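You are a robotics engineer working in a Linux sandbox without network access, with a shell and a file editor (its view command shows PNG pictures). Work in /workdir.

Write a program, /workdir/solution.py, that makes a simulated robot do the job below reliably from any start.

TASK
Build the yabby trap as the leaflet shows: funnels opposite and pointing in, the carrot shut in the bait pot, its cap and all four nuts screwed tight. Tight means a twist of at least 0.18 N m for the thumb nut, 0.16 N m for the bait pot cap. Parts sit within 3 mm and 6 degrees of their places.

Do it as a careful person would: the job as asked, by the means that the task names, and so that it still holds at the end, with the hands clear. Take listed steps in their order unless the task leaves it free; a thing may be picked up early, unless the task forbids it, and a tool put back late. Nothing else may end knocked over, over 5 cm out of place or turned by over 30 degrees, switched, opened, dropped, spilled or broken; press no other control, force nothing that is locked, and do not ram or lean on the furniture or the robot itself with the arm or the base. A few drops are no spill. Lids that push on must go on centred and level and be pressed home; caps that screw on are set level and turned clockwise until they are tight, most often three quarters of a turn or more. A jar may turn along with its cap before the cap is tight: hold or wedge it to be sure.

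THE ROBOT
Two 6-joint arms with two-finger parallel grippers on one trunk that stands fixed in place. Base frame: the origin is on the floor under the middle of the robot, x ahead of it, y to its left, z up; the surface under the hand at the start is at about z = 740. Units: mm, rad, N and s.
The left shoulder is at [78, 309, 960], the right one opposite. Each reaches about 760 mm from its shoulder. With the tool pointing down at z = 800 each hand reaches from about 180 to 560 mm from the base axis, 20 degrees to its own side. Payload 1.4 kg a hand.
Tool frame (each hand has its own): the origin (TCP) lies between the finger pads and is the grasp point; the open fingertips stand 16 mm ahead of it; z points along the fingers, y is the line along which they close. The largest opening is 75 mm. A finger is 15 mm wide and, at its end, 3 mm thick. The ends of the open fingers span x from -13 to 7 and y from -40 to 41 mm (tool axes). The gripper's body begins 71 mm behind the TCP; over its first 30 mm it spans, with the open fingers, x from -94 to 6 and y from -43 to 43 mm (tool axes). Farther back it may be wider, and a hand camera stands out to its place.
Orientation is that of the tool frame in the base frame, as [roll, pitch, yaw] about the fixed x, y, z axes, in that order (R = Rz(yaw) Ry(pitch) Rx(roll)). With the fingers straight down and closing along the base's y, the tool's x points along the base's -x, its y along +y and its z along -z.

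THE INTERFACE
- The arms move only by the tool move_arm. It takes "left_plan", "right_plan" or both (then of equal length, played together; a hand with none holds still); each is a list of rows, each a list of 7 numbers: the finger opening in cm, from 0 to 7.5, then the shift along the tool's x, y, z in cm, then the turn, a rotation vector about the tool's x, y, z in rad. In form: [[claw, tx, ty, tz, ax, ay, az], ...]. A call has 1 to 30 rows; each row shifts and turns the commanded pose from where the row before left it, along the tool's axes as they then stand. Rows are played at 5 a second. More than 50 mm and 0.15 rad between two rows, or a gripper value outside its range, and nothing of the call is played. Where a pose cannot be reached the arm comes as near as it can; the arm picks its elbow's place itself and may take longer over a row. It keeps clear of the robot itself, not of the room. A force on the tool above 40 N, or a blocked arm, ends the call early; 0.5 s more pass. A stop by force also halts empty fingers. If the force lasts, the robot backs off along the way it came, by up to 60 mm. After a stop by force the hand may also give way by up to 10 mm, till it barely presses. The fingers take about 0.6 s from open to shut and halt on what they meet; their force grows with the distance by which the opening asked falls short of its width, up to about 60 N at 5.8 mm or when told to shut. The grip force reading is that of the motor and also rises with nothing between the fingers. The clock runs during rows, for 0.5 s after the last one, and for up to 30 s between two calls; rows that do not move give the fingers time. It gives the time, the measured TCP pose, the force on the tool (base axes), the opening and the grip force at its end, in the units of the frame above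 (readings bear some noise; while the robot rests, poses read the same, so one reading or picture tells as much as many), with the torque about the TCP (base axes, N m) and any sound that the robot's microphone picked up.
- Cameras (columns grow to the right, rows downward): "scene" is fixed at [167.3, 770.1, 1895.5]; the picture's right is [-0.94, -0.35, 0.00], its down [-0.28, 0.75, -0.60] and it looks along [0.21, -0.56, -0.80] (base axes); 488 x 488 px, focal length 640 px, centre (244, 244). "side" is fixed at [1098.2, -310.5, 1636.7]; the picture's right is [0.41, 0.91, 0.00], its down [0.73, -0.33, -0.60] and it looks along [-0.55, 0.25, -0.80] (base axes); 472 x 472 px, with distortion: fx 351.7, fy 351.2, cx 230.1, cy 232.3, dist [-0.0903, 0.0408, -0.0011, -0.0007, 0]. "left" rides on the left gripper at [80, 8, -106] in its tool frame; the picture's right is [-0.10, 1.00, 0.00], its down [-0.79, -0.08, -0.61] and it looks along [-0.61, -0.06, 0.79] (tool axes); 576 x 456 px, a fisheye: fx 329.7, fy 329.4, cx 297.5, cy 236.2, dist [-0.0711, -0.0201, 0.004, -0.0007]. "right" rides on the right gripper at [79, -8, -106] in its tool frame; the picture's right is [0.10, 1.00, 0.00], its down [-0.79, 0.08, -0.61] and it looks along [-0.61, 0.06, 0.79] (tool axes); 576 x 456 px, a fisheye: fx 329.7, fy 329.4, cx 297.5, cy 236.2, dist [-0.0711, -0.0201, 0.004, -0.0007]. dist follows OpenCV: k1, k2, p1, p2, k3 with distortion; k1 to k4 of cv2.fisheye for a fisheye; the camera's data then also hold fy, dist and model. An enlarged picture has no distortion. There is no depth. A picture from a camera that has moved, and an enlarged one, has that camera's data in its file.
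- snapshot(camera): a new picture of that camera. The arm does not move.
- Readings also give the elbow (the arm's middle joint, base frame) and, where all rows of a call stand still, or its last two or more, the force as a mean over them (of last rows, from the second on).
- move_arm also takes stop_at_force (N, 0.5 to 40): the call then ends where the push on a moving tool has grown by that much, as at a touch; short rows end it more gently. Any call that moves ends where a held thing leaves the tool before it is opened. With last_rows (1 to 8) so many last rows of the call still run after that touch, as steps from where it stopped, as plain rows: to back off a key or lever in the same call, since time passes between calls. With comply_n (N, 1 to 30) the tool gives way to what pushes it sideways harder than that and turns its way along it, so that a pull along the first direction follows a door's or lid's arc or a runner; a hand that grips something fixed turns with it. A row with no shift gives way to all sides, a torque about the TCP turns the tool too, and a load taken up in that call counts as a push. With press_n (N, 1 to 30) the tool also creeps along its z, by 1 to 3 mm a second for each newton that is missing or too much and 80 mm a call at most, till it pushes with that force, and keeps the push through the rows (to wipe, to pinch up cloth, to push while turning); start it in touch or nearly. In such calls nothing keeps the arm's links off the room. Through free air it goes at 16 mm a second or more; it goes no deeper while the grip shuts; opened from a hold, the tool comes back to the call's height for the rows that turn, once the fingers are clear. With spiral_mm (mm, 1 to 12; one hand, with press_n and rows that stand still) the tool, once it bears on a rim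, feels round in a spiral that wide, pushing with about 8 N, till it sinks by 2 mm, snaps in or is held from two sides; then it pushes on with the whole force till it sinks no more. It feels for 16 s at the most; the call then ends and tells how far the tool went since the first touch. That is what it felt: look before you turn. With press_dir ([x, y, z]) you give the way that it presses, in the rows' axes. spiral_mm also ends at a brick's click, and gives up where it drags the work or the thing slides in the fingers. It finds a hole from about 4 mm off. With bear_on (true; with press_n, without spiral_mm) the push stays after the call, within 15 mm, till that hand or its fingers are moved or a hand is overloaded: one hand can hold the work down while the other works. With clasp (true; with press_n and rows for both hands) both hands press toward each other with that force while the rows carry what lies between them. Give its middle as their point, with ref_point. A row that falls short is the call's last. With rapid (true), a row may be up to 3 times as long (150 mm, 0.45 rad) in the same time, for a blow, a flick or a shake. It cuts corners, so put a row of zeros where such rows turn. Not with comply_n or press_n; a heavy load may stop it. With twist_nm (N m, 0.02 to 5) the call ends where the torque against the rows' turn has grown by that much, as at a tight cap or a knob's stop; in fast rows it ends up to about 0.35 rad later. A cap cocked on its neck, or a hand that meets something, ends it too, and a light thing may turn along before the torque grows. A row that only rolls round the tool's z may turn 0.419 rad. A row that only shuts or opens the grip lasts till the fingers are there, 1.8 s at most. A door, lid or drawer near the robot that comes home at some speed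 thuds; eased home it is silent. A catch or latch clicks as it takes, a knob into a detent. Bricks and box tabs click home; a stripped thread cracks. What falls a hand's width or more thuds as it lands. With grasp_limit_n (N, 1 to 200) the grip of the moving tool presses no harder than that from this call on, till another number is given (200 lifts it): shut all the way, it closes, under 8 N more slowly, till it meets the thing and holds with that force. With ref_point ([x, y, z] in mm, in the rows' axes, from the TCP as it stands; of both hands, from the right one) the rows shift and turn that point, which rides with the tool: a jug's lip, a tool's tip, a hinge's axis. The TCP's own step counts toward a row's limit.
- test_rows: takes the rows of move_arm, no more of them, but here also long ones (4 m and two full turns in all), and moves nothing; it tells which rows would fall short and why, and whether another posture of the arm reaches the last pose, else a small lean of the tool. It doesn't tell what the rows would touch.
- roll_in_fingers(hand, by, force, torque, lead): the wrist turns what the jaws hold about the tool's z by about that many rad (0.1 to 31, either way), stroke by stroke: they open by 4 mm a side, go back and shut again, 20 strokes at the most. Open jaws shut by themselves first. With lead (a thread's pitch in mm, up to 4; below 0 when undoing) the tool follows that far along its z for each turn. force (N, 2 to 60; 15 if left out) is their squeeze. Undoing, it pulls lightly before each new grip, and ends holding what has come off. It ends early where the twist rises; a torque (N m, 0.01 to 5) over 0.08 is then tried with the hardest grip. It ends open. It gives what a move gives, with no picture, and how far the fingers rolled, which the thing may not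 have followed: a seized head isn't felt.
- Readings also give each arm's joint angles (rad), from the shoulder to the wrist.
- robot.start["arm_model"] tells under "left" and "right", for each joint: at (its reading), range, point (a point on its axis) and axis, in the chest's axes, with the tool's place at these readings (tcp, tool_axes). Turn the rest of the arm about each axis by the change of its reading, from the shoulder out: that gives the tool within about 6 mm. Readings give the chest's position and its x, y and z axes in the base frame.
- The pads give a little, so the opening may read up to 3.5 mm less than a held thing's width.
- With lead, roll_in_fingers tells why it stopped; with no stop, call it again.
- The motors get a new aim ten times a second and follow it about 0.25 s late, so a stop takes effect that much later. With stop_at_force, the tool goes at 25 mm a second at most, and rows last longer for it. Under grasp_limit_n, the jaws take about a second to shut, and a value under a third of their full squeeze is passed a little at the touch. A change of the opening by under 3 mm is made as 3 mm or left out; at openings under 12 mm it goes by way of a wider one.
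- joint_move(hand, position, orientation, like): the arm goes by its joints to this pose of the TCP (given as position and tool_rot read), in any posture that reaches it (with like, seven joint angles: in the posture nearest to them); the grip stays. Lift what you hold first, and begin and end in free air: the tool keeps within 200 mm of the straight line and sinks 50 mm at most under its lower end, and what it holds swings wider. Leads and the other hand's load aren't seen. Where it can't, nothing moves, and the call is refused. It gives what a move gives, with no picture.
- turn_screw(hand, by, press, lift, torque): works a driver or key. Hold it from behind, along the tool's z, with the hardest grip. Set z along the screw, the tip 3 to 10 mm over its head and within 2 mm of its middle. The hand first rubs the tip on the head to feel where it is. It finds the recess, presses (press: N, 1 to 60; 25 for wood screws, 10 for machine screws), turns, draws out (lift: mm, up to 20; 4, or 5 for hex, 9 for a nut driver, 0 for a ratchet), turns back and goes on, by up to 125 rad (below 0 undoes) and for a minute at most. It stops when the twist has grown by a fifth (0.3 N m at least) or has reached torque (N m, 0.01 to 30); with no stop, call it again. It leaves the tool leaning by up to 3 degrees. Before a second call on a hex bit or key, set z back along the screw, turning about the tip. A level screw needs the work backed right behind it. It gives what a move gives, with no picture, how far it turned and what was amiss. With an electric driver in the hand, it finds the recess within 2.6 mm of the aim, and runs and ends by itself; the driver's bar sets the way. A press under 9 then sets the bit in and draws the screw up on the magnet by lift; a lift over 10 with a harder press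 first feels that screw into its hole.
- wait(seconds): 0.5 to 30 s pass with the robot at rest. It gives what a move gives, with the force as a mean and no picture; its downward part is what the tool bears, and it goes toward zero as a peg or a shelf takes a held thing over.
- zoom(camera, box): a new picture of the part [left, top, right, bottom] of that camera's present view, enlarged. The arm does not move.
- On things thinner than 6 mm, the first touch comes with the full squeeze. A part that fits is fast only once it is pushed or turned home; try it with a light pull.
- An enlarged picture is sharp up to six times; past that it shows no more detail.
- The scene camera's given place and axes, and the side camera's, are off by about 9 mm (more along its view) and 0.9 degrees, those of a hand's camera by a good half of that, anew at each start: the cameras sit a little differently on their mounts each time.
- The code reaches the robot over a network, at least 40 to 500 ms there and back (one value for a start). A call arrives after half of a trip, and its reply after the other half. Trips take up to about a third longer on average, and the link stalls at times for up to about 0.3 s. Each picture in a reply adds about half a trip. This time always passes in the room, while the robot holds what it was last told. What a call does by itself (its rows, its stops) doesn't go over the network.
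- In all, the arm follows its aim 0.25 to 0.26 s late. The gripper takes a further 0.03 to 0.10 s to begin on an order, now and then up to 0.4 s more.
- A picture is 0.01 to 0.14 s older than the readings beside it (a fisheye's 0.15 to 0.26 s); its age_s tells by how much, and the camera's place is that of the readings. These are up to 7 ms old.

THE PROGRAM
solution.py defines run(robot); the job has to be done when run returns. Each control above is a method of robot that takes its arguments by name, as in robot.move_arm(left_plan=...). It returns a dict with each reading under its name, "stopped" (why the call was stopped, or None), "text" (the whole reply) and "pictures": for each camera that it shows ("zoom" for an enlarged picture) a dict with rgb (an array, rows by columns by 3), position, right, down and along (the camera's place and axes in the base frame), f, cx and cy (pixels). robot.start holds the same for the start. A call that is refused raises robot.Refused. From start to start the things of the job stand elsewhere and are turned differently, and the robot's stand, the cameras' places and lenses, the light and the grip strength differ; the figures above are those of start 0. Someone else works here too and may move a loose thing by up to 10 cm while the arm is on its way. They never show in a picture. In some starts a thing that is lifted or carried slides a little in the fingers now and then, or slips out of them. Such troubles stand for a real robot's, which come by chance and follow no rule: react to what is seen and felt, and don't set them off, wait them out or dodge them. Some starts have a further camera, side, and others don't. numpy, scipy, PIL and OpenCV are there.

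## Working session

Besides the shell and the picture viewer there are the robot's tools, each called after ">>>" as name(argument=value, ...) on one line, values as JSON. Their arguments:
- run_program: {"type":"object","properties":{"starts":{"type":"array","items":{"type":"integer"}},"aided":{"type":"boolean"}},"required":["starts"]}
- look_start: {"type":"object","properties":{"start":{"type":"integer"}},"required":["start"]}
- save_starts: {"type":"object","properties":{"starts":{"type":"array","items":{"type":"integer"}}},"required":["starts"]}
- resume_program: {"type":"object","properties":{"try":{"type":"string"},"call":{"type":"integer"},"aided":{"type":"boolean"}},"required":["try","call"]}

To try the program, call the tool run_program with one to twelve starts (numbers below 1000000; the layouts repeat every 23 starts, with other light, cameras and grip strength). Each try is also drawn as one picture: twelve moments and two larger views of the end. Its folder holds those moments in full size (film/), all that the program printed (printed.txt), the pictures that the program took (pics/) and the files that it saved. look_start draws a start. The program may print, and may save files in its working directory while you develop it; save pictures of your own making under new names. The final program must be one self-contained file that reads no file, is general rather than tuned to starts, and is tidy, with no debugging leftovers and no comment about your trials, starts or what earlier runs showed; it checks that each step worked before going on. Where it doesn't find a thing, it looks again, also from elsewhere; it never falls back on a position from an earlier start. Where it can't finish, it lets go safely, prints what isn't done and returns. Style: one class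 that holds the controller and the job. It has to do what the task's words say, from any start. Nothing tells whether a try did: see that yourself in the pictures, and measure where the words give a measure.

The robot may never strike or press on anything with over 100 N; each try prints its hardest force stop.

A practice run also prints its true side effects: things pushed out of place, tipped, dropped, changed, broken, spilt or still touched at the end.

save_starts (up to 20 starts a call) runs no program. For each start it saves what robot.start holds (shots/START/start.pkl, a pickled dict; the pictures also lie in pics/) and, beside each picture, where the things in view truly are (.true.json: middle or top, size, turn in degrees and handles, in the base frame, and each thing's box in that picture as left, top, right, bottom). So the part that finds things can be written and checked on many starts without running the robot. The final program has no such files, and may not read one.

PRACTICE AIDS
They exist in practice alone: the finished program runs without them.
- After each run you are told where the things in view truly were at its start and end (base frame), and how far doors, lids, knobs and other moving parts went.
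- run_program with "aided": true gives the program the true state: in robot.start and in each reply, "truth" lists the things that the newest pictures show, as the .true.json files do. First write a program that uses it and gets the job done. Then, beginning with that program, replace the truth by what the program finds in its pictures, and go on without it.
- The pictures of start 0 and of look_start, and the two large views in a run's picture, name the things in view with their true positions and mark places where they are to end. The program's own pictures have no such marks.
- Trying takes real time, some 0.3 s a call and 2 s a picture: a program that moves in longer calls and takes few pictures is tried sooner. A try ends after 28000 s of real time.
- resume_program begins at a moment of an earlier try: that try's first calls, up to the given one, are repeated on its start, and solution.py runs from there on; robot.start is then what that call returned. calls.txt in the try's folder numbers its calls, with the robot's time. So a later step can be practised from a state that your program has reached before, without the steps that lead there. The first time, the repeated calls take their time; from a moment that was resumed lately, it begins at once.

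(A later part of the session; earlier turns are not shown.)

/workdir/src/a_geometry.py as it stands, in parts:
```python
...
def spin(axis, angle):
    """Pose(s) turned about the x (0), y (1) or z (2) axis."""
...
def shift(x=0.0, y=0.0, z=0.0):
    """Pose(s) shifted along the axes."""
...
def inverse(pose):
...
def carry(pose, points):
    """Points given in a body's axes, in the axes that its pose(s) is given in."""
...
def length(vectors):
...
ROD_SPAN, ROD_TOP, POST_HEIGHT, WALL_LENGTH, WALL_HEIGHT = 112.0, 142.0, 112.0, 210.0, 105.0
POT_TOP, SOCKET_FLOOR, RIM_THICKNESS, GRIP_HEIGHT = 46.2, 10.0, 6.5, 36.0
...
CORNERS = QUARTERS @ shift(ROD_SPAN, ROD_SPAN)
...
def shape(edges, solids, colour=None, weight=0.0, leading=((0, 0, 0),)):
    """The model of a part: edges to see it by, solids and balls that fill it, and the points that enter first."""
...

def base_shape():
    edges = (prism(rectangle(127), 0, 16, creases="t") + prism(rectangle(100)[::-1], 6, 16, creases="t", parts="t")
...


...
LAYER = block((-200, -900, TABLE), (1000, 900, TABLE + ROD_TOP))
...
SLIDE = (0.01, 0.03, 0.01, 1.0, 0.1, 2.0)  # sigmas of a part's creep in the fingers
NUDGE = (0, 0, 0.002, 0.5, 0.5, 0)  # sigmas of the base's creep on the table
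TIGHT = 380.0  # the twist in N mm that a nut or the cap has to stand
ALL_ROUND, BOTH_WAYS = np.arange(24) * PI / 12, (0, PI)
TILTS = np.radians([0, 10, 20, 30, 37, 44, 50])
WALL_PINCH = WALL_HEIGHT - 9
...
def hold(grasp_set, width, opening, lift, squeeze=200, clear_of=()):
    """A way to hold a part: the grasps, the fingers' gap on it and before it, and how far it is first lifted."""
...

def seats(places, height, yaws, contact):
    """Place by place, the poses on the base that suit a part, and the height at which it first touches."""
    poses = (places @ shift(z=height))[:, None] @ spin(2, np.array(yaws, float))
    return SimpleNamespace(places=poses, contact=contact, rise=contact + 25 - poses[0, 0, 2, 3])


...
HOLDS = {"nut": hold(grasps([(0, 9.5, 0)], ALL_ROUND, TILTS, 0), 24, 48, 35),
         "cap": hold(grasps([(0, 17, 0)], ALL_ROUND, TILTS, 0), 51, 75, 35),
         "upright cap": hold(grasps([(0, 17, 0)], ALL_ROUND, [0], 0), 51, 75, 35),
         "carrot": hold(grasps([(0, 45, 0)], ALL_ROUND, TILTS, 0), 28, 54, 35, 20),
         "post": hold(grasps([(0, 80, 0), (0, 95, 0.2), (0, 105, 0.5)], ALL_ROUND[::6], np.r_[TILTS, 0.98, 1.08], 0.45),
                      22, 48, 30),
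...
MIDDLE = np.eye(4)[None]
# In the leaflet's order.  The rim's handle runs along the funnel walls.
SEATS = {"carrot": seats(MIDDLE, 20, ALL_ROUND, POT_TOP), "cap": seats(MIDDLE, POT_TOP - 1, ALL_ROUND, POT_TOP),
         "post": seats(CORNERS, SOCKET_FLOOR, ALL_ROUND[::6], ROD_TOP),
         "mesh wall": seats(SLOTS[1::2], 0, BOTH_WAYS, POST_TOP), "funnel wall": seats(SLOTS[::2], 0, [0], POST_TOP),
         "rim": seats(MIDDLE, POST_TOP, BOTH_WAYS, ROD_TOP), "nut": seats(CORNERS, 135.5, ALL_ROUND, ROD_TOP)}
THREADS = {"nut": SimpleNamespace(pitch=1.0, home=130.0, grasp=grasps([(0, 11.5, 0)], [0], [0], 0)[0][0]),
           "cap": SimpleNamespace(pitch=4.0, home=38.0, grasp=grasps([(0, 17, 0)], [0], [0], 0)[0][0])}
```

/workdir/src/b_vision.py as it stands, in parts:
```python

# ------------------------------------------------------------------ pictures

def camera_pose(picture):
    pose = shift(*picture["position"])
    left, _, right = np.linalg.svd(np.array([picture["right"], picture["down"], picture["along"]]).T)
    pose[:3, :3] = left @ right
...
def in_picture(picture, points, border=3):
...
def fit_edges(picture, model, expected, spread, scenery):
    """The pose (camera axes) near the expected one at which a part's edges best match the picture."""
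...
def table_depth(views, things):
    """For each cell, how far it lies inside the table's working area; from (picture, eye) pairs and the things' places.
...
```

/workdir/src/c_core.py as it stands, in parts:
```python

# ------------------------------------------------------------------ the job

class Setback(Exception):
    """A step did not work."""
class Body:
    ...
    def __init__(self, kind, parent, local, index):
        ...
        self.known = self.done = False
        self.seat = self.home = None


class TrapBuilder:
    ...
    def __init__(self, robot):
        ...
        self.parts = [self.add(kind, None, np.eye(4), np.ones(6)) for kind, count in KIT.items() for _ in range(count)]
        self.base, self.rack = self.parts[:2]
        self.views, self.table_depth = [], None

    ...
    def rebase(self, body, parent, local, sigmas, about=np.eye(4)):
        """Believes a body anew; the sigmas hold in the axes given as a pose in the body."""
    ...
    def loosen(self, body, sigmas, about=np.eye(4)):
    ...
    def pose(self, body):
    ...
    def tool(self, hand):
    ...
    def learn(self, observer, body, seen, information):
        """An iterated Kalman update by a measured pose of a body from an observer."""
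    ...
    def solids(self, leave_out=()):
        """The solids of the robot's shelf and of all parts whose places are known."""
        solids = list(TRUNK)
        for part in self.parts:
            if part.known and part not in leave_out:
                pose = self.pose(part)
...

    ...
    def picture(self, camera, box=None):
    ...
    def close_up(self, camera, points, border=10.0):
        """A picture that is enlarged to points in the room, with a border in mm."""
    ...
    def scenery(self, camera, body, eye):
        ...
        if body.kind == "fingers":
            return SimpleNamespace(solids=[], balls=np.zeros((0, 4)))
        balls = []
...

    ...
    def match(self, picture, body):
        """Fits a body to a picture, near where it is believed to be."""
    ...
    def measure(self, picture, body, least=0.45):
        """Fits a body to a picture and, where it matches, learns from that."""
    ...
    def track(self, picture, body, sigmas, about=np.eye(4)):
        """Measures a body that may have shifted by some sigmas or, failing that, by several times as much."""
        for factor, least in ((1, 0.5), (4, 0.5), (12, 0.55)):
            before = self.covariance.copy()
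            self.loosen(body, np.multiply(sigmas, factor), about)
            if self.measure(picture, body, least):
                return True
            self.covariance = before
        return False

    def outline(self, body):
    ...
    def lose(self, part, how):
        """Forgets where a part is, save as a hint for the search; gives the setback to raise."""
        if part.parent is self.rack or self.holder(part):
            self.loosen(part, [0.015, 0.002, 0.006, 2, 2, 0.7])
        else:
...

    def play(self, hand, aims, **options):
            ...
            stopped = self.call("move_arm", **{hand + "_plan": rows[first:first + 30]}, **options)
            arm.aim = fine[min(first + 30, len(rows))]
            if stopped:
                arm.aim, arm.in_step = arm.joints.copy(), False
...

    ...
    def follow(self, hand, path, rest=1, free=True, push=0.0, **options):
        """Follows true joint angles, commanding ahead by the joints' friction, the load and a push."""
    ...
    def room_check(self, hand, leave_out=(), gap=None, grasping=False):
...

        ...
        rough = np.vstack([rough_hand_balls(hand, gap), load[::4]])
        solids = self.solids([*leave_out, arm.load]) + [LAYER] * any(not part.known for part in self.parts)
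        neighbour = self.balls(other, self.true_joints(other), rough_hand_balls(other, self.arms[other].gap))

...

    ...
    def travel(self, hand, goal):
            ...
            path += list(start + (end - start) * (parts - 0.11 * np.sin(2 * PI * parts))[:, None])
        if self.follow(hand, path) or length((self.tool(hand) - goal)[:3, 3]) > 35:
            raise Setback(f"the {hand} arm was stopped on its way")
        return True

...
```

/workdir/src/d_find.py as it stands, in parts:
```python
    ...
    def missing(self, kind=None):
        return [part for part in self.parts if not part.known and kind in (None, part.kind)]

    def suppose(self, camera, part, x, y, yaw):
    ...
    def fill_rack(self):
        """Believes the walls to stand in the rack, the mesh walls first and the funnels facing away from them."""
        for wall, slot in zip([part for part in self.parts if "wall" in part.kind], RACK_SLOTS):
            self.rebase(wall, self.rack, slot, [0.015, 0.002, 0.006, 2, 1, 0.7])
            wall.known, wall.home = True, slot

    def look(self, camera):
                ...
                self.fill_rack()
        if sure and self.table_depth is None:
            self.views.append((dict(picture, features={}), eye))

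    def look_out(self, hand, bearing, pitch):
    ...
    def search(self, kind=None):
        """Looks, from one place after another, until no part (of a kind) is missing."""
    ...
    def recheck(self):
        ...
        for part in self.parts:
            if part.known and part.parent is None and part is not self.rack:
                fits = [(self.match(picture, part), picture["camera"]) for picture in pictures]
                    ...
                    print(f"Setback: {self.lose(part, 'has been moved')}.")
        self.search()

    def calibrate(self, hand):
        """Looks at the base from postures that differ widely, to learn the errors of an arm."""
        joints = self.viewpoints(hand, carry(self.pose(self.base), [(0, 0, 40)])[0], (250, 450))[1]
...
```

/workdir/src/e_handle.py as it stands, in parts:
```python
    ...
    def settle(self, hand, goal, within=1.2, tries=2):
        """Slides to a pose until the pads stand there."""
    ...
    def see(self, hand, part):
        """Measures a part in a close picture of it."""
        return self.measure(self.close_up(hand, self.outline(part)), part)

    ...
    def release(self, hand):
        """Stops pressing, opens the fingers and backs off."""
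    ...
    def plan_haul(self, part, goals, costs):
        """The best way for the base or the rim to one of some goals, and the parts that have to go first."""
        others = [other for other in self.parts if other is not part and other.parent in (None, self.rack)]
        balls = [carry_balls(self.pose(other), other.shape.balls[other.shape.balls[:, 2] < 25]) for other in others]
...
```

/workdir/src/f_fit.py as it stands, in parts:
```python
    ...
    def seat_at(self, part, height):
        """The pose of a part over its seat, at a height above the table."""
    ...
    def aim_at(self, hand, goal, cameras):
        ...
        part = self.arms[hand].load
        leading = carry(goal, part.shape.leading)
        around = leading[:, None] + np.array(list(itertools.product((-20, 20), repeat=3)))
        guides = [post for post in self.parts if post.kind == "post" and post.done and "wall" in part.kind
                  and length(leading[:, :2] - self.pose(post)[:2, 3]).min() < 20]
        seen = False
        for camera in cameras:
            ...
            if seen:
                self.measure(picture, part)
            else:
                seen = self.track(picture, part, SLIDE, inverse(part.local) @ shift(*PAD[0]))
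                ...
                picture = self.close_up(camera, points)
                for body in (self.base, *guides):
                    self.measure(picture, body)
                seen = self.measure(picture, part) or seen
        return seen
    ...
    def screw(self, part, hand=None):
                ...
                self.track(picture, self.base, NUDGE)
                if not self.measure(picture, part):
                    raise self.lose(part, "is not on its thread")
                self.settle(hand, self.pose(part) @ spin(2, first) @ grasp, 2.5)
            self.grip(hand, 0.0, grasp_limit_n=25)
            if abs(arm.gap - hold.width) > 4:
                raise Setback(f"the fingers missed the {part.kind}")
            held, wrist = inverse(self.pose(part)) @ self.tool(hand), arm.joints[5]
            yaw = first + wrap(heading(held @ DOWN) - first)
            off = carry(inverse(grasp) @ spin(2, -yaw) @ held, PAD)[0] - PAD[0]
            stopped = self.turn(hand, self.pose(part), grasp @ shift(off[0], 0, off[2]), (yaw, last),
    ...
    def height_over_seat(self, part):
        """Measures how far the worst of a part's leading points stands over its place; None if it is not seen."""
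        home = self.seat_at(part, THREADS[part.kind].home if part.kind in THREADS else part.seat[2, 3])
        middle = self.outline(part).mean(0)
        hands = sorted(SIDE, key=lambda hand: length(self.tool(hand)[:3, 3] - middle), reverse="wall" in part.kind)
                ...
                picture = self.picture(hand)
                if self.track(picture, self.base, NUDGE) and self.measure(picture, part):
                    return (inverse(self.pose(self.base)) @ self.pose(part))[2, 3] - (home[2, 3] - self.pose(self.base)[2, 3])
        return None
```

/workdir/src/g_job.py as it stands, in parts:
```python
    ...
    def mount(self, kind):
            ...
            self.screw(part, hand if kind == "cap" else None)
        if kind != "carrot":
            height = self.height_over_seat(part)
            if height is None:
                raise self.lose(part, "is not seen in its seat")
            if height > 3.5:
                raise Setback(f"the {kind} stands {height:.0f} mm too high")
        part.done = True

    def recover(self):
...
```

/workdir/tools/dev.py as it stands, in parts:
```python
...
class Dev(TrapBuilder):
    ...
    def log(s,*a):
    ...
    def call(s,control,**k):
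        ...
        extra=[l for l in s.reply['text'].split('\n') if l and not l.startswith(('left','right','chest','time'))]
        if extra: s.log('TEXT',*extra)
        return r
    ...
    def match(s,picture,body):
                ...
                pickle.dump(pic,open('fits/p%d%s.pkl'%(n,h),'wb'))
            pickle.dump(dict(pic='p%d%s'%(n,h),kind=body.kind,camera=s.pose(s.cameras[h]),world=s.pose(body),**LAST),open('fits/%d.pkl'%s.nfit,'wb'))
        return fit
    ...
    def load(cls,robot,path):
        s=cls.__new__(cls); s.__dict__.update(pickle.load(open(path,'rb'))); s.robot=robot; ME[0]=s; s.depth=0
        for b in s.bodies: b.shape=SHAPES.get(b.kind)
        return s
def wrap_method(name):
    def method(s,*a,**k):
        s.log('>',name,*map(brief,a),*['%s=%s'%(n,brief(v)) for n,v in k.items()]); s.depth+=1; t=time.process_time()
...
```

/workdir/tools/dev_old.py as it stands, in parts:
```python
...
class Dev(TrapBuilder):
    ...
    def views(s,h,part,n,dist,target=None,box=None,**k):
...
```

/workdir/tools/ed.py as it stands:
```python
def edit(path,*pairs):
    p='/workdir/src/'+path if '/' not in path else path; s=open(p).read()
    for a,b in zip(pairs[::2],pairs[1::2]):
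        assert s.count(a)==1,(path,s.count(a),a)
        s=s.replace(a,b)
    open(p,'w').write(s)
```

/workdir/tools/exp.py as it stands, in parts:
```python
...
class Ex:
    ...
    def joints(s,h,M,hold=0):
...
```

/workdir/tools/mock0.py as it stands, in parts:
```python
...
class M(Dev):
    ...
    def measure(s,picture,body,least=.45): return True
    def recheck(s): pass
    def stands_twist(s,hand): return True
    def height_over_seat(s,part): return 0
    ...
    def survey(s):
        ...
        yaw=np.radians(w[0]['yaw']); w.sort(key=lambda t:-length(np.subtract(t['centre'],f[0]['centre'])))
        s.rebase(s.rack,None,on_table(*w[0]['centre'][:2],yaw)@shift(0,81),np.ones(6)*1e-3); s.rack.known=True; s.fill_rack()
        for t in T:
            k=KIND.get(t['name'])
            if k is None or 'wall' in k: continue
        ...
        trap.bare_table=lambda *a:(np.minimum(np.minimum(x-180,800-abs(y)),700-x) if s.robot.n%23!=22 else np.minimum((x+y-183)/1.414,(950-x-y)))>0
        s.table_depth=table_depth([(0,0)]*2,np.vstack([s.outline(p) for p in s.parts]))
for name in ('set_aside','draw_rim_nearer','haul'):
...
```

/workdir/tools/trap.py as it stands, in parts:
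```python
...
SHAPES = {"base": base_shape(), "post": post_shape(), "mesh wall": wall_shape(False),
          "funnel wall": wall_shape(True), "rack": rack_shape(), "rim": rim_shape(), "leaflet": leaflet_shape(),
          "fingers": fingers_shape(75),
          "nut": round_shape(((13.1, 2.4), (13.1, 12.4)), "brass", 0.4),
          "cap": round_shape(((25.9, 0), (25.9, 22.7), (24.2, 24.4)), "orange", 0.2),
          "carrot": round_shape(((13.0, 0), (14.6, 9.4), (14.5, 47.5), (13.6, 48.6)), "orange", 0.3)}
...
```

```bash
cd /workdir; for r in runs/031_*; do echo $r; ls -l --time-style=full-iso $r/fits/1.pkl $r/log.txt | cut -c30-; tail -1 $r/log.txt | cut -c1-100; grep -c . $r/calls.txt; ls $r/pics | wc -l; done; du -sh runs; df -h /workdir | tail -1; cat tools/t7.py; grep -h -i "out of reach\|short" runs/031*/calls.txt runs/031*/log.txt | head -5
```

```text
runs/031_start230
17 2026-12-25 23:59:31.341517965 +0000 runs/031_start230/fits/1.pkl
17 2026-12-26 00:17:25.901806183 +0000 runs/031_start230/log.txt
 587  996  < rest SETBACK the right arm was stopped on its way
587
496
runs/031_start231
01 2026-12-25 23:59:31.708538752 +0000 runs/031_start231/fits/1.pkl
43 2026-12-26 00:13:04.208933800 +0000 runs/031_start231/log.txt
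 467  751  < rest SETBACK the right arm was stopped on its way
467
338
runs/031_start235
01 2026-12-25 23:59:31.223960190 +0000 runs/031_start235/fits/1.pkl
37 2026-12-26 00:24:37.583943938 +0000 runs/031_start235/log.txt
 991 1262  < rest True 
991
1126
2.0G	runs
/dev/vda        252G  4.1G   78G   6% /
import sys,re,glob; sys.path.insert(0,'/workdir/tools')
from dev import *
from dev import _fit
run=sys.argv[1]; mode=sys.argv[2]
states=sorted((int(re.search(r's(\d+)\.pkl',f).group(1)),f) for f in glob.glob(run+'/s*.pkl'))
def composite(call,kinds):
    f=[f for n,f in states if n<call]
    if not f: return None
    parts=pickle.load(open(f[-1],'rb'))['parts']; e=[SHAPES['base'].edges]; names=[]
    for p in parts:
        if p.done and p.kind in kinds:
            x=SHAPES[p.kind].edges.copy(); x[:,:2]=carry(p.local,x[:,:2]); x[:,2:4]=x[:,2:4]@p.local[:3,:3].T; e.append(x); names.append(p.kind[0])
    m=copy.copy(SHAPES['base']); m.edges=np.vstack(e); return m,''.join(names)
def t(f): return 'none' if f is None else '%.2f n%3d s%.1f st%4.1f %s'%(f.match,f.points,f.surprise,f.stout,(twist(inverse(d['expected'])@f.pose)*[57,57,57,1,1,1])[2:])
from mosaic import mosaic; ims=[]
lo,hi=int(sys.argv[3]),int(sys.argv[4])
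for l in open(run+'/log.txt'):
    m=re.match(r'\s*(\d+)\s+\d+\s+fit (\d+) (\w+) '+mode,l)
    if not m or not lo<=int(m.group(2))<=hi: continue
    d=load_fit(run,m.group(2))
    if mode=='rim':
        mod=copy.copy(SHAPES['rim']); mod.colour=None; tag=''
    else: mod,tag=composite(int(m.group(1)),('cap','post','mesh wall','funnel wall','rim','nut'))
    t0=time.time(); f=_fit(d['pic'],mod,d['expected'],d['spread'],d['scenery'])
    print(m.group(2),m.group(3)[0],'F' if 'model' in d['pic'] else 'z',t(d['fit']),'|',t(f),tag,'%.2f'%(time.time()-t0))
    if len(sys.argv)>5 and m.group(2) in sys.argv[5:]:
        im=overlay(d['pic'],f,2); ims.append(im)
if ims: mosaic(ims,'/workdir/v/z.png',2,900)
```

```bash
cd /workdir; cat > /tmp/e1.py <<'EOF'
import sys; sys.path.insert(0,'/workdir/tools')
from ed import edit
edit('a_geometry.py',
'''def seats(places, height, yaws, contact):
    """Place by place, the poses on the base that suit a part, and the height at which it first touches."""
    poses = (places @ shift(z=height))[:, None] @ spin(2, np.array(yaws, float))
    return SimpleNamespace(places=poses, contact=contact, rise=contact + 25 - poses[0, 0, 2, 3])
''','''def seats(places, height, yaws, contact, sinks=0.0):
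    """Place by place, the poses on the base at which a part is let go.

    With them go the height at which it first touches and how far it sinks afterwards.
    """
    poses = (places @ shift(z=height))[:, None] @ spin(2, np.array(yaws, float))
    return SimpleNamespace(places=poses, contact=contact, rise=contact + 25 - poses[0, 0, 2, 3], sinks=sinks)
''',
'''SEATS = {"carrot": seats(MIDDLE, 20, ALL_ROUND, POT_TOP), "cap": seats(MIDDLE, POT_TOP - 1, ALL_ROUND, POT_TOP),
''','''SEATS = {"carrot": seats(MIDDLE, 20, ALL_ROUND, POT_TOP, 14), "cap": seats(MIDDLE, 45.2, ALL_ROUND, POT_TOP, 7.2),
''',
'''"nut": seats(CORNERS, 135.5, ALL_ROUND, ROD_TOP)}''','''"nut": seats(CORNERS, 135.5, ALL_ROUND, ROD_TOP, 5.5)}''',
'pitch=1.0, home=130.0, ','pitch=1.0, ','pitch=4.0, home=38.0, ','pitch=4.0, ',
'''NUDGE = (0, 0, 0.002, 0.5, 0.5, 0)  # sigmas of the base's creep on the table
''','''NUDGE = (0, 0, 0.002, 0.5, 0.5, 0)  # sigmas of the base's creep on the table
STRAY = (0.001, 0.001, 0.002, 0.4, 0.4, 0.15)  # sigmas of what the filter may miss about a standing part
RACKED = (0.04, 0.002, 0.006, 2, 1.5, 0.7)  # sigmas of a wall's place in its slot of the rack
''',
'''def base_shape():''','''def joined(whole, part, pose):
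    """A shape with another one added at a pose."""
    edges = part.edges.copy()
    edges[:, :2], edges[:, 2:4] = carry(pose, edges[:, :2]), edges[:, 2:4] @ pose[:3, :3].T
    solids = whole.solids + [(pose @ solid, half) for solid, half in part.solids]
    return shape(np.vstack([whole.edges, edges]), solids)


def base_shape():''')
edit('c_core.py',
'# ------------------------------------------------------------------ the job','# ------------------------------------------------------------------ the controller',
'self.seat = self.home = None','self.seat = None',
'self.base, self.rack = self.parts[:2]','self.base, self.rack, self.leaflet = self.parts[:3]',
'''"""The solids of the robot's shelf and of all parts whose places are known."""''','''"""The solids of the robot's trunk and of all parts whose places are known; those done belong to the base."""''',
'if part.known and part not in leave_out:','if part.known and not part.done and part not in leave_out:',
'''        """Measures a body that may have shifted by some sigmas or, failing that, by several times as much."""
        for factor, least in ((1, 0.5), (4, 0.5), (12, 0.55)):
            before = self.covariance.copy()
            self.loosen(body, np.multiply(sigmas, factor), about)
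            if self.measure(picture, body, least):
                return True
            self.covariance = before
        return False
''','''        """Measures a body that may have shifted by some sigmas or, if that fits clearly better, by much more."""
        before, best = self.covariance, (0.45, None, self.covariance)
        for factor, handicap in ((1, 0.0), (4, 1.0), (12, 1.6)):
            self.covariance = before.copy()
            self.loosen(body, np.multiply(sigmas, factor), about)
            fit = self.match(picture, body)
            if fit is not None and fit.surprise < 6 and fit.match - handicap / fit.points ** 0.5 > best[0]:
                best = fit.match - handicap / fit.points ** 0.5, fit, self.covariance
            if best[0] > 0.72:
                break
        _, fit, self.covariance = best
        if fit is not None:
            self.learn(self.cameras[picture["camera"]], body, fit.seen, fit.information)
        return fit is not None
''',
'''            self.loosen(part, [0.015, 0.002, 0.006, 2, 2, 0.7])''','''            self.loosen(part, RACKED)''',
'''            arm.aim = fine[min(first + 30, len(rows))]
''','''            stopped = stopped or ("out of reach" if "out of reach" in self.reply["text"] else None)
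            arm.aim = fine[min(first + 30, len(rows))]
''',
'[LAYER] * any(not part.known for part in self.parts)','[LAYER] * bool(self.missing())',
'''        if self.follow(hand, path) or length((self.tool(hand) - goal)[:3, 3]) > 35:
''','''        if self.follow(hand, path) or length((self.tool(hand) - goal)[:3, 3]) > 35:
            self.arms[hand].aim, self.arms[hand].in_step = self.arms[hand].joints.copy(), False
''')
edit('d_find.py',
'if not part.known and kind in (None, part.kind)]','if not part.known and kind in (None, part.kind)\n                and part is not self.leaflet]',
'''            self.rebase(wall, self.rack, slot, [0.015, 0.002, 0.006, 2, 1, 0.7])
            wall.known, wall.home = True, slot
''','''            self.rebase(wall, self.rack, slot, RACKED)
            wall.known = True

    def find_leaflet(self, picture):
        """Seeks the leaflet behind the rack; it only has to be kept clear of."""
        leaflet, eye = self.leaflet, self.pose(self.cameras[picture["camera"]])
        self.rebase(leaflet, None, self.pose(self.rack) @ shift(265, -155), [0.005, 0.005, 0.15, 70, 70, 5])
        if in_picture(picture, carry(inverse(eye), self.outline(leaflet))).mean() > 0.7:
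            fit = self.match(picture, leaflet)
            if fit is not None and fit.match > 0.65:
                leaflet.local, leaflet.known = eye @ fit.pose, True
''',
'''        if sure and self.table_depth is None:
            self.views.append((dict(picture, features={}), eye))
''','''        if sure and self.table_depth is None:
            self.views.append((dict(picture, features={}), eye))
''',
'''            if part.known and part.parent is None and part is not self.rack:''','''            if part.known and part.parent is None and part.kind in HOLDS:''',
'''        self.search()
        self.table_depth = table_depth(self.views, np.vstack([self.outline(part) for part in self.parts]))
        self.views = []
''','''        self.search()
        things = np.vstack([self.outline(part) for part in self.parts if part is not self.leaflet])
        self.table_depth, self.views = table_depth(self.views, things), []
''')
EOF
python3 /tmp/e1.py; grep -n "sure and self.table_depth" -B3 -A3 src/d_find.py
```

```text
76-                    failures += not self.confirm(camera, self.missing(kind)[0], *guess)
77-            if kind == "rack" and self.rack.known:
78-                self.fill_rack()
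79:        if sure and self.table_depth is None:
80-            self.views.append((dict(picture, features={}), eye))
81-
82-    def look_out(self, hand, bearing, pitch):
```

```bash
cd /workdir; cat > /tmp/e2.py <<'EOF'
import sys; sys.path.insert(0,'/workdir/tools')
from ed import edit
edit('d_find.py',
'''    def find_leaflet(self, picture):
        """Seeks the leaflet behind the rack; it only has to be kept clear of."""
        leaflet, eye = self.leaflet, self.pose(self.cameras[picture["camera"]])
        self.rebase(leaflet, None, self.pose(self.rack) @ shift(265, -155), [0.005, 0.005, 0.15, 70, 70, 5])
        if in_picture(picture, carry(inverse(eye), self.outline(leaflet))).mean() > 0.7:
            fit = self.match(picture, leaflet)
            if fit is not None and fit.match > 0.65:
                leaflet.local, leaflet.known = eye @ fit.pose, True
''','''    def find_leaflet(self):
        """Seeks the leaflet, which has to be kept clear of, behind the rack in the pictures of the survey."""
        leaflet, guess, best = self.leaflet, self.pose(self.rack) @ shift(265, -155), 0.62
        spread = np.diag(np.square([0.005, 0.005, 0.15, 70, 70, 5]))
        for picture, eye in self.views:
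            if in_picture(picture, carry(inverse(eye) @ guess, leaflet.shape.edges[:, 0])).mean() > 0.7:
                fit = fit_edges(picture, leaflet.shape, inverse(eye) @ guess, spread, OPEN_VIEW)
                if fit is not None and fit.match > best:
                    leaflet.local, leaflet.known, best = eye @ fit.pose, True, fit.match
''',
'''        things = np.vstack(''','''        self.find_leaflet()
        things = np.vstack(''')
edit('b_vision.py','''# ------------------------------------------------------------------ pictures
''','''# ------------------------------------------------------------------ pictures

OPEN_VIEW = SimpleNamespace(solids=[], balls=np.zeros((0, 4)))

''')
edit('c_core.py','''            return SimpleNamespace(solids=[], balls=np.zeros((0, 4)))''','''            return OPEN_VIEW''')
edit('e_handle.py',
'''        return self.measure(self.close_up(hand, self.outline(part)), part)''','''        return self.track(self.close_up(hand, self.outline(part)), part, STRAY)''',
'''others = [other for other in self.parts if other is not part and other.parent in (None, self.rack)]''',
'''others = [other for other in self.parts if other.known and other is not part and other.parent is not self.base]''')
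edit('f_fit.py',
'''        guides = [post for post in self.parts if post.kind == "post" and post.done and "wall" in part.kind
                  and length(leading[:, :2] - self.pose(post)[:2, 3]).min() < 20]
''','',
'''        leading = carry(goal, part.shape.leading)
        around = leading[:, None] + np.array''','''        around = carry(goal, part.shape.leading)[:, None] + np.array''',
'''                for body in (self.base, *guides):
                    self.measure(picture, body)
''','''                self.measure(picture, self.base)
''',
'''                if not self.measure(picture, part):
                    raise self.lose(part, "is not on its thread")
                self.settle(''','''                self.measure(picture, part)
                self.settle(''',
'''            if abs(arm.gap - hold.width) > 4:
                raise Setback(f"the fingers missed the {part.kind}")
''','''            if abs(arm.gap - hold.width) > 4:
                self.release(hand)
                self.height_over_seat(part)
                raise Setback(f"the fingers missed the {part.kind}")
''',
'''        """Measures how far the worst of a part's leading points stands over its place; None if it is not seen."""
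        home = self.seat_at(part, THREADS[part.kind].home if part.kind in THREADS else part.seat[2, 3])
        middle''','''        """Measures how far a part stands over its last place; one that is not seen there is lost."""
        middle''',
'''                if self.track(picture, self.base, NUDGE) and self.measure(picture, part):
                    return (inverse(self.pose(self.base)) @ self.pose(part))[2, 3] - (home[2, 3] - self.pose(self.base)[2, 3])
        return None
''','''                if self.track(picture, self.base, NUDGE) and self.track(picture, part, STRAY):
                    return part.local[2, 3] - part.seat[2, 3] + SEATS[part.kind].sinks
        raise self.lose(part, "is not seen in its seat")
''')
edit('g_job.py',
'''        if kind != "carrot":
            height = self.height_over_seat(part)
            if height is None:
                raise self.lose(part, "is not seen in its seat")
            if height > 3.5:
                raise Setback(f"the {kind} stands {height:.0f} mm too high")
        part.done = True
''','''        if kind != "carrot":
            height = self.height_over_seat(part)
            if height > 3.5:
                raise Setback(f"the {kind} stands {height:.0f} mm too high")
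        part.done = True
        self.base.shape = joined(self.base.shape, part.shape, shift(z=-SEATS[kind].sinks) @ part.seat)
''')
edit('/workdir/tools/dev.py',
'''        for b in s.bodies: b.shape=SHAPES.get(b.kind)
''','''        for b in s.bodies: b.shape=SHAPES.get(b.kind)
        for p in s.parts:
            if p.done: s.base.shape=joined(s.base.shape,p.shape,shift(z=-SEATS[p.kind].sinks)@p.seat)
''',
'''        if extra: s.log('TEXT',*extra)''','''        extra+=[l for l in s.reply['text'].split('\\n') if 'reach' in l and l not in extra]
        if extra: s.log('TEXT',*extra)''',
'''kind=body.kind,camera=s.pose(s.cameras[h])''','''kind=body.kind,built=[(p.kind,p.seat) for p in s.parts if p.done],camera=s.pose(s.cameras[h])''')
edit('/workdir/tools/mock0.py',
'''    def recheck(s): pass''','''    def recheck(s): pass
    def track(s,*a): return True''',
'''s.rack.known=True; s.fill_rack()
''','''s.rack.known=True; s.fill_rack()
        p=dict(s.robot.start['pictures']['scene']); s.views=[(p,camera_pose(p))]; s.find_leaflet()
''','for p in s.parts]))','for p in s.parts if p is not s.leaflet]))')
EOF
python3 /tmp/e2.py; tools/mockall.sh
```

```text
 0 nut@361,4>280 200 y-133 haul base@588,-44>305 -30 y0 
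 1 cap@382,-145>360 -300 y-112 nut@329,-18>300 280 y48 nut@318,119>300 380 y113 haul base@571,102>300 36 y-0 
 2 nut@368,-115>300 -380 y61 haul base@610,52>310 6 y0 
 3 nut@320,-119>320 -240 y-8 nut@314,-5>320 -360 y-151 haul base@423,211>305 -12 y0 cap@650,-304>440 -300 y5 
 4 nut@343,-131>320 -260 y-29 haul base@606,-49>305 -30 y0 nut@478,-237>400 -340 y-131 haul rim@771,-362>631 -342 y-178 
 5 nut@354,-55>420 -240 y-114 nut@420,-136>400 -340 y14 haul base@602,49>310 12 y0 
 6 nut@334,-155>300 -220 y-2 nut@417,-84>420 -220 y80 haul base@583,15>310 -0 y0 
 7 nut@379,56>320 280 y-134 haul base@573,49>305 24 y0 
 8 cap@329,-63>280 -420 y15 nut@405,-93>420 -200 y-9 haul base@570,112>310 0 y-0 
 9 nut@277,-70>260 -200 y116 nut@338,207>260 440 y92 nut@361,-115>420 -380 y-164 haul base@500,213>310 6 y-5 
 10 nut@365,7>300 240 y-67 haul base@573,-42>310 -0 y0 
 11 nut@436,88>280 280 y17 nut@406,-118>420 -320 y97 nut@370,-7>280 -180 y-115 haul base@638,105>305 30 y-0 
 12 nut@334,70>320 260 y134 nut@382,-42>300 -300 y-102 haul base@595,47>305 18 y-0 
 13 haul base@625,-40>310 -0 y0 nut@608,-228>360 -280 y-92 nut@529,-419>380 -440 y44 haul rim@787,-336>607 -396 y-175 
 14 nut@330,79>280 240 y179 nut@330,-112>340 -220 y32 haul base@598,34>305 18 y0 
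 15 nut@372,76>280 240 y-34 nut@333,3>300 -220 y24 haul base@577,19>310 -0 y0 
 16 cap@370,-159>340 -260 y-85 nut@334,80>340 220 y10 nut@418,-22>420 -360 y1 haul base@623,-22>310 -6 y0 
 17 nut@396,50>300 240 y-160 nut@442,-32>420 -220 y144 haul base@623,7>310 -0 y0 
 18 nut@382,121>300 260 y137 haul base@574,14>305 24 y0 
 19 nut@543,-369>380 -320 y-108 haul rim@767,-253>607 -253 y-5 
 20 nut@351,115>300 260 y-77 nut@374,-53>300 -260 y-100 haul base@571,62>310 0 y-0 
 21 cap@410,-21>300 280 y92 nut@380,-143>280 -220 y-147 nut@300,-89>280 -400 y-40 haul base@620,104>310 0 y0 
 22 rim@592,165>560 -200 y-31 carrot@391,-82>560 120 y93 nut@279,213>580 220 y-33 nut@273,121>620 280 y95 nut@476,44>520 40 y28 nut@247,161>600 40 y-155 haul base@411,402>315 24 y-2 cap@665,-51>360 260 y126 
```

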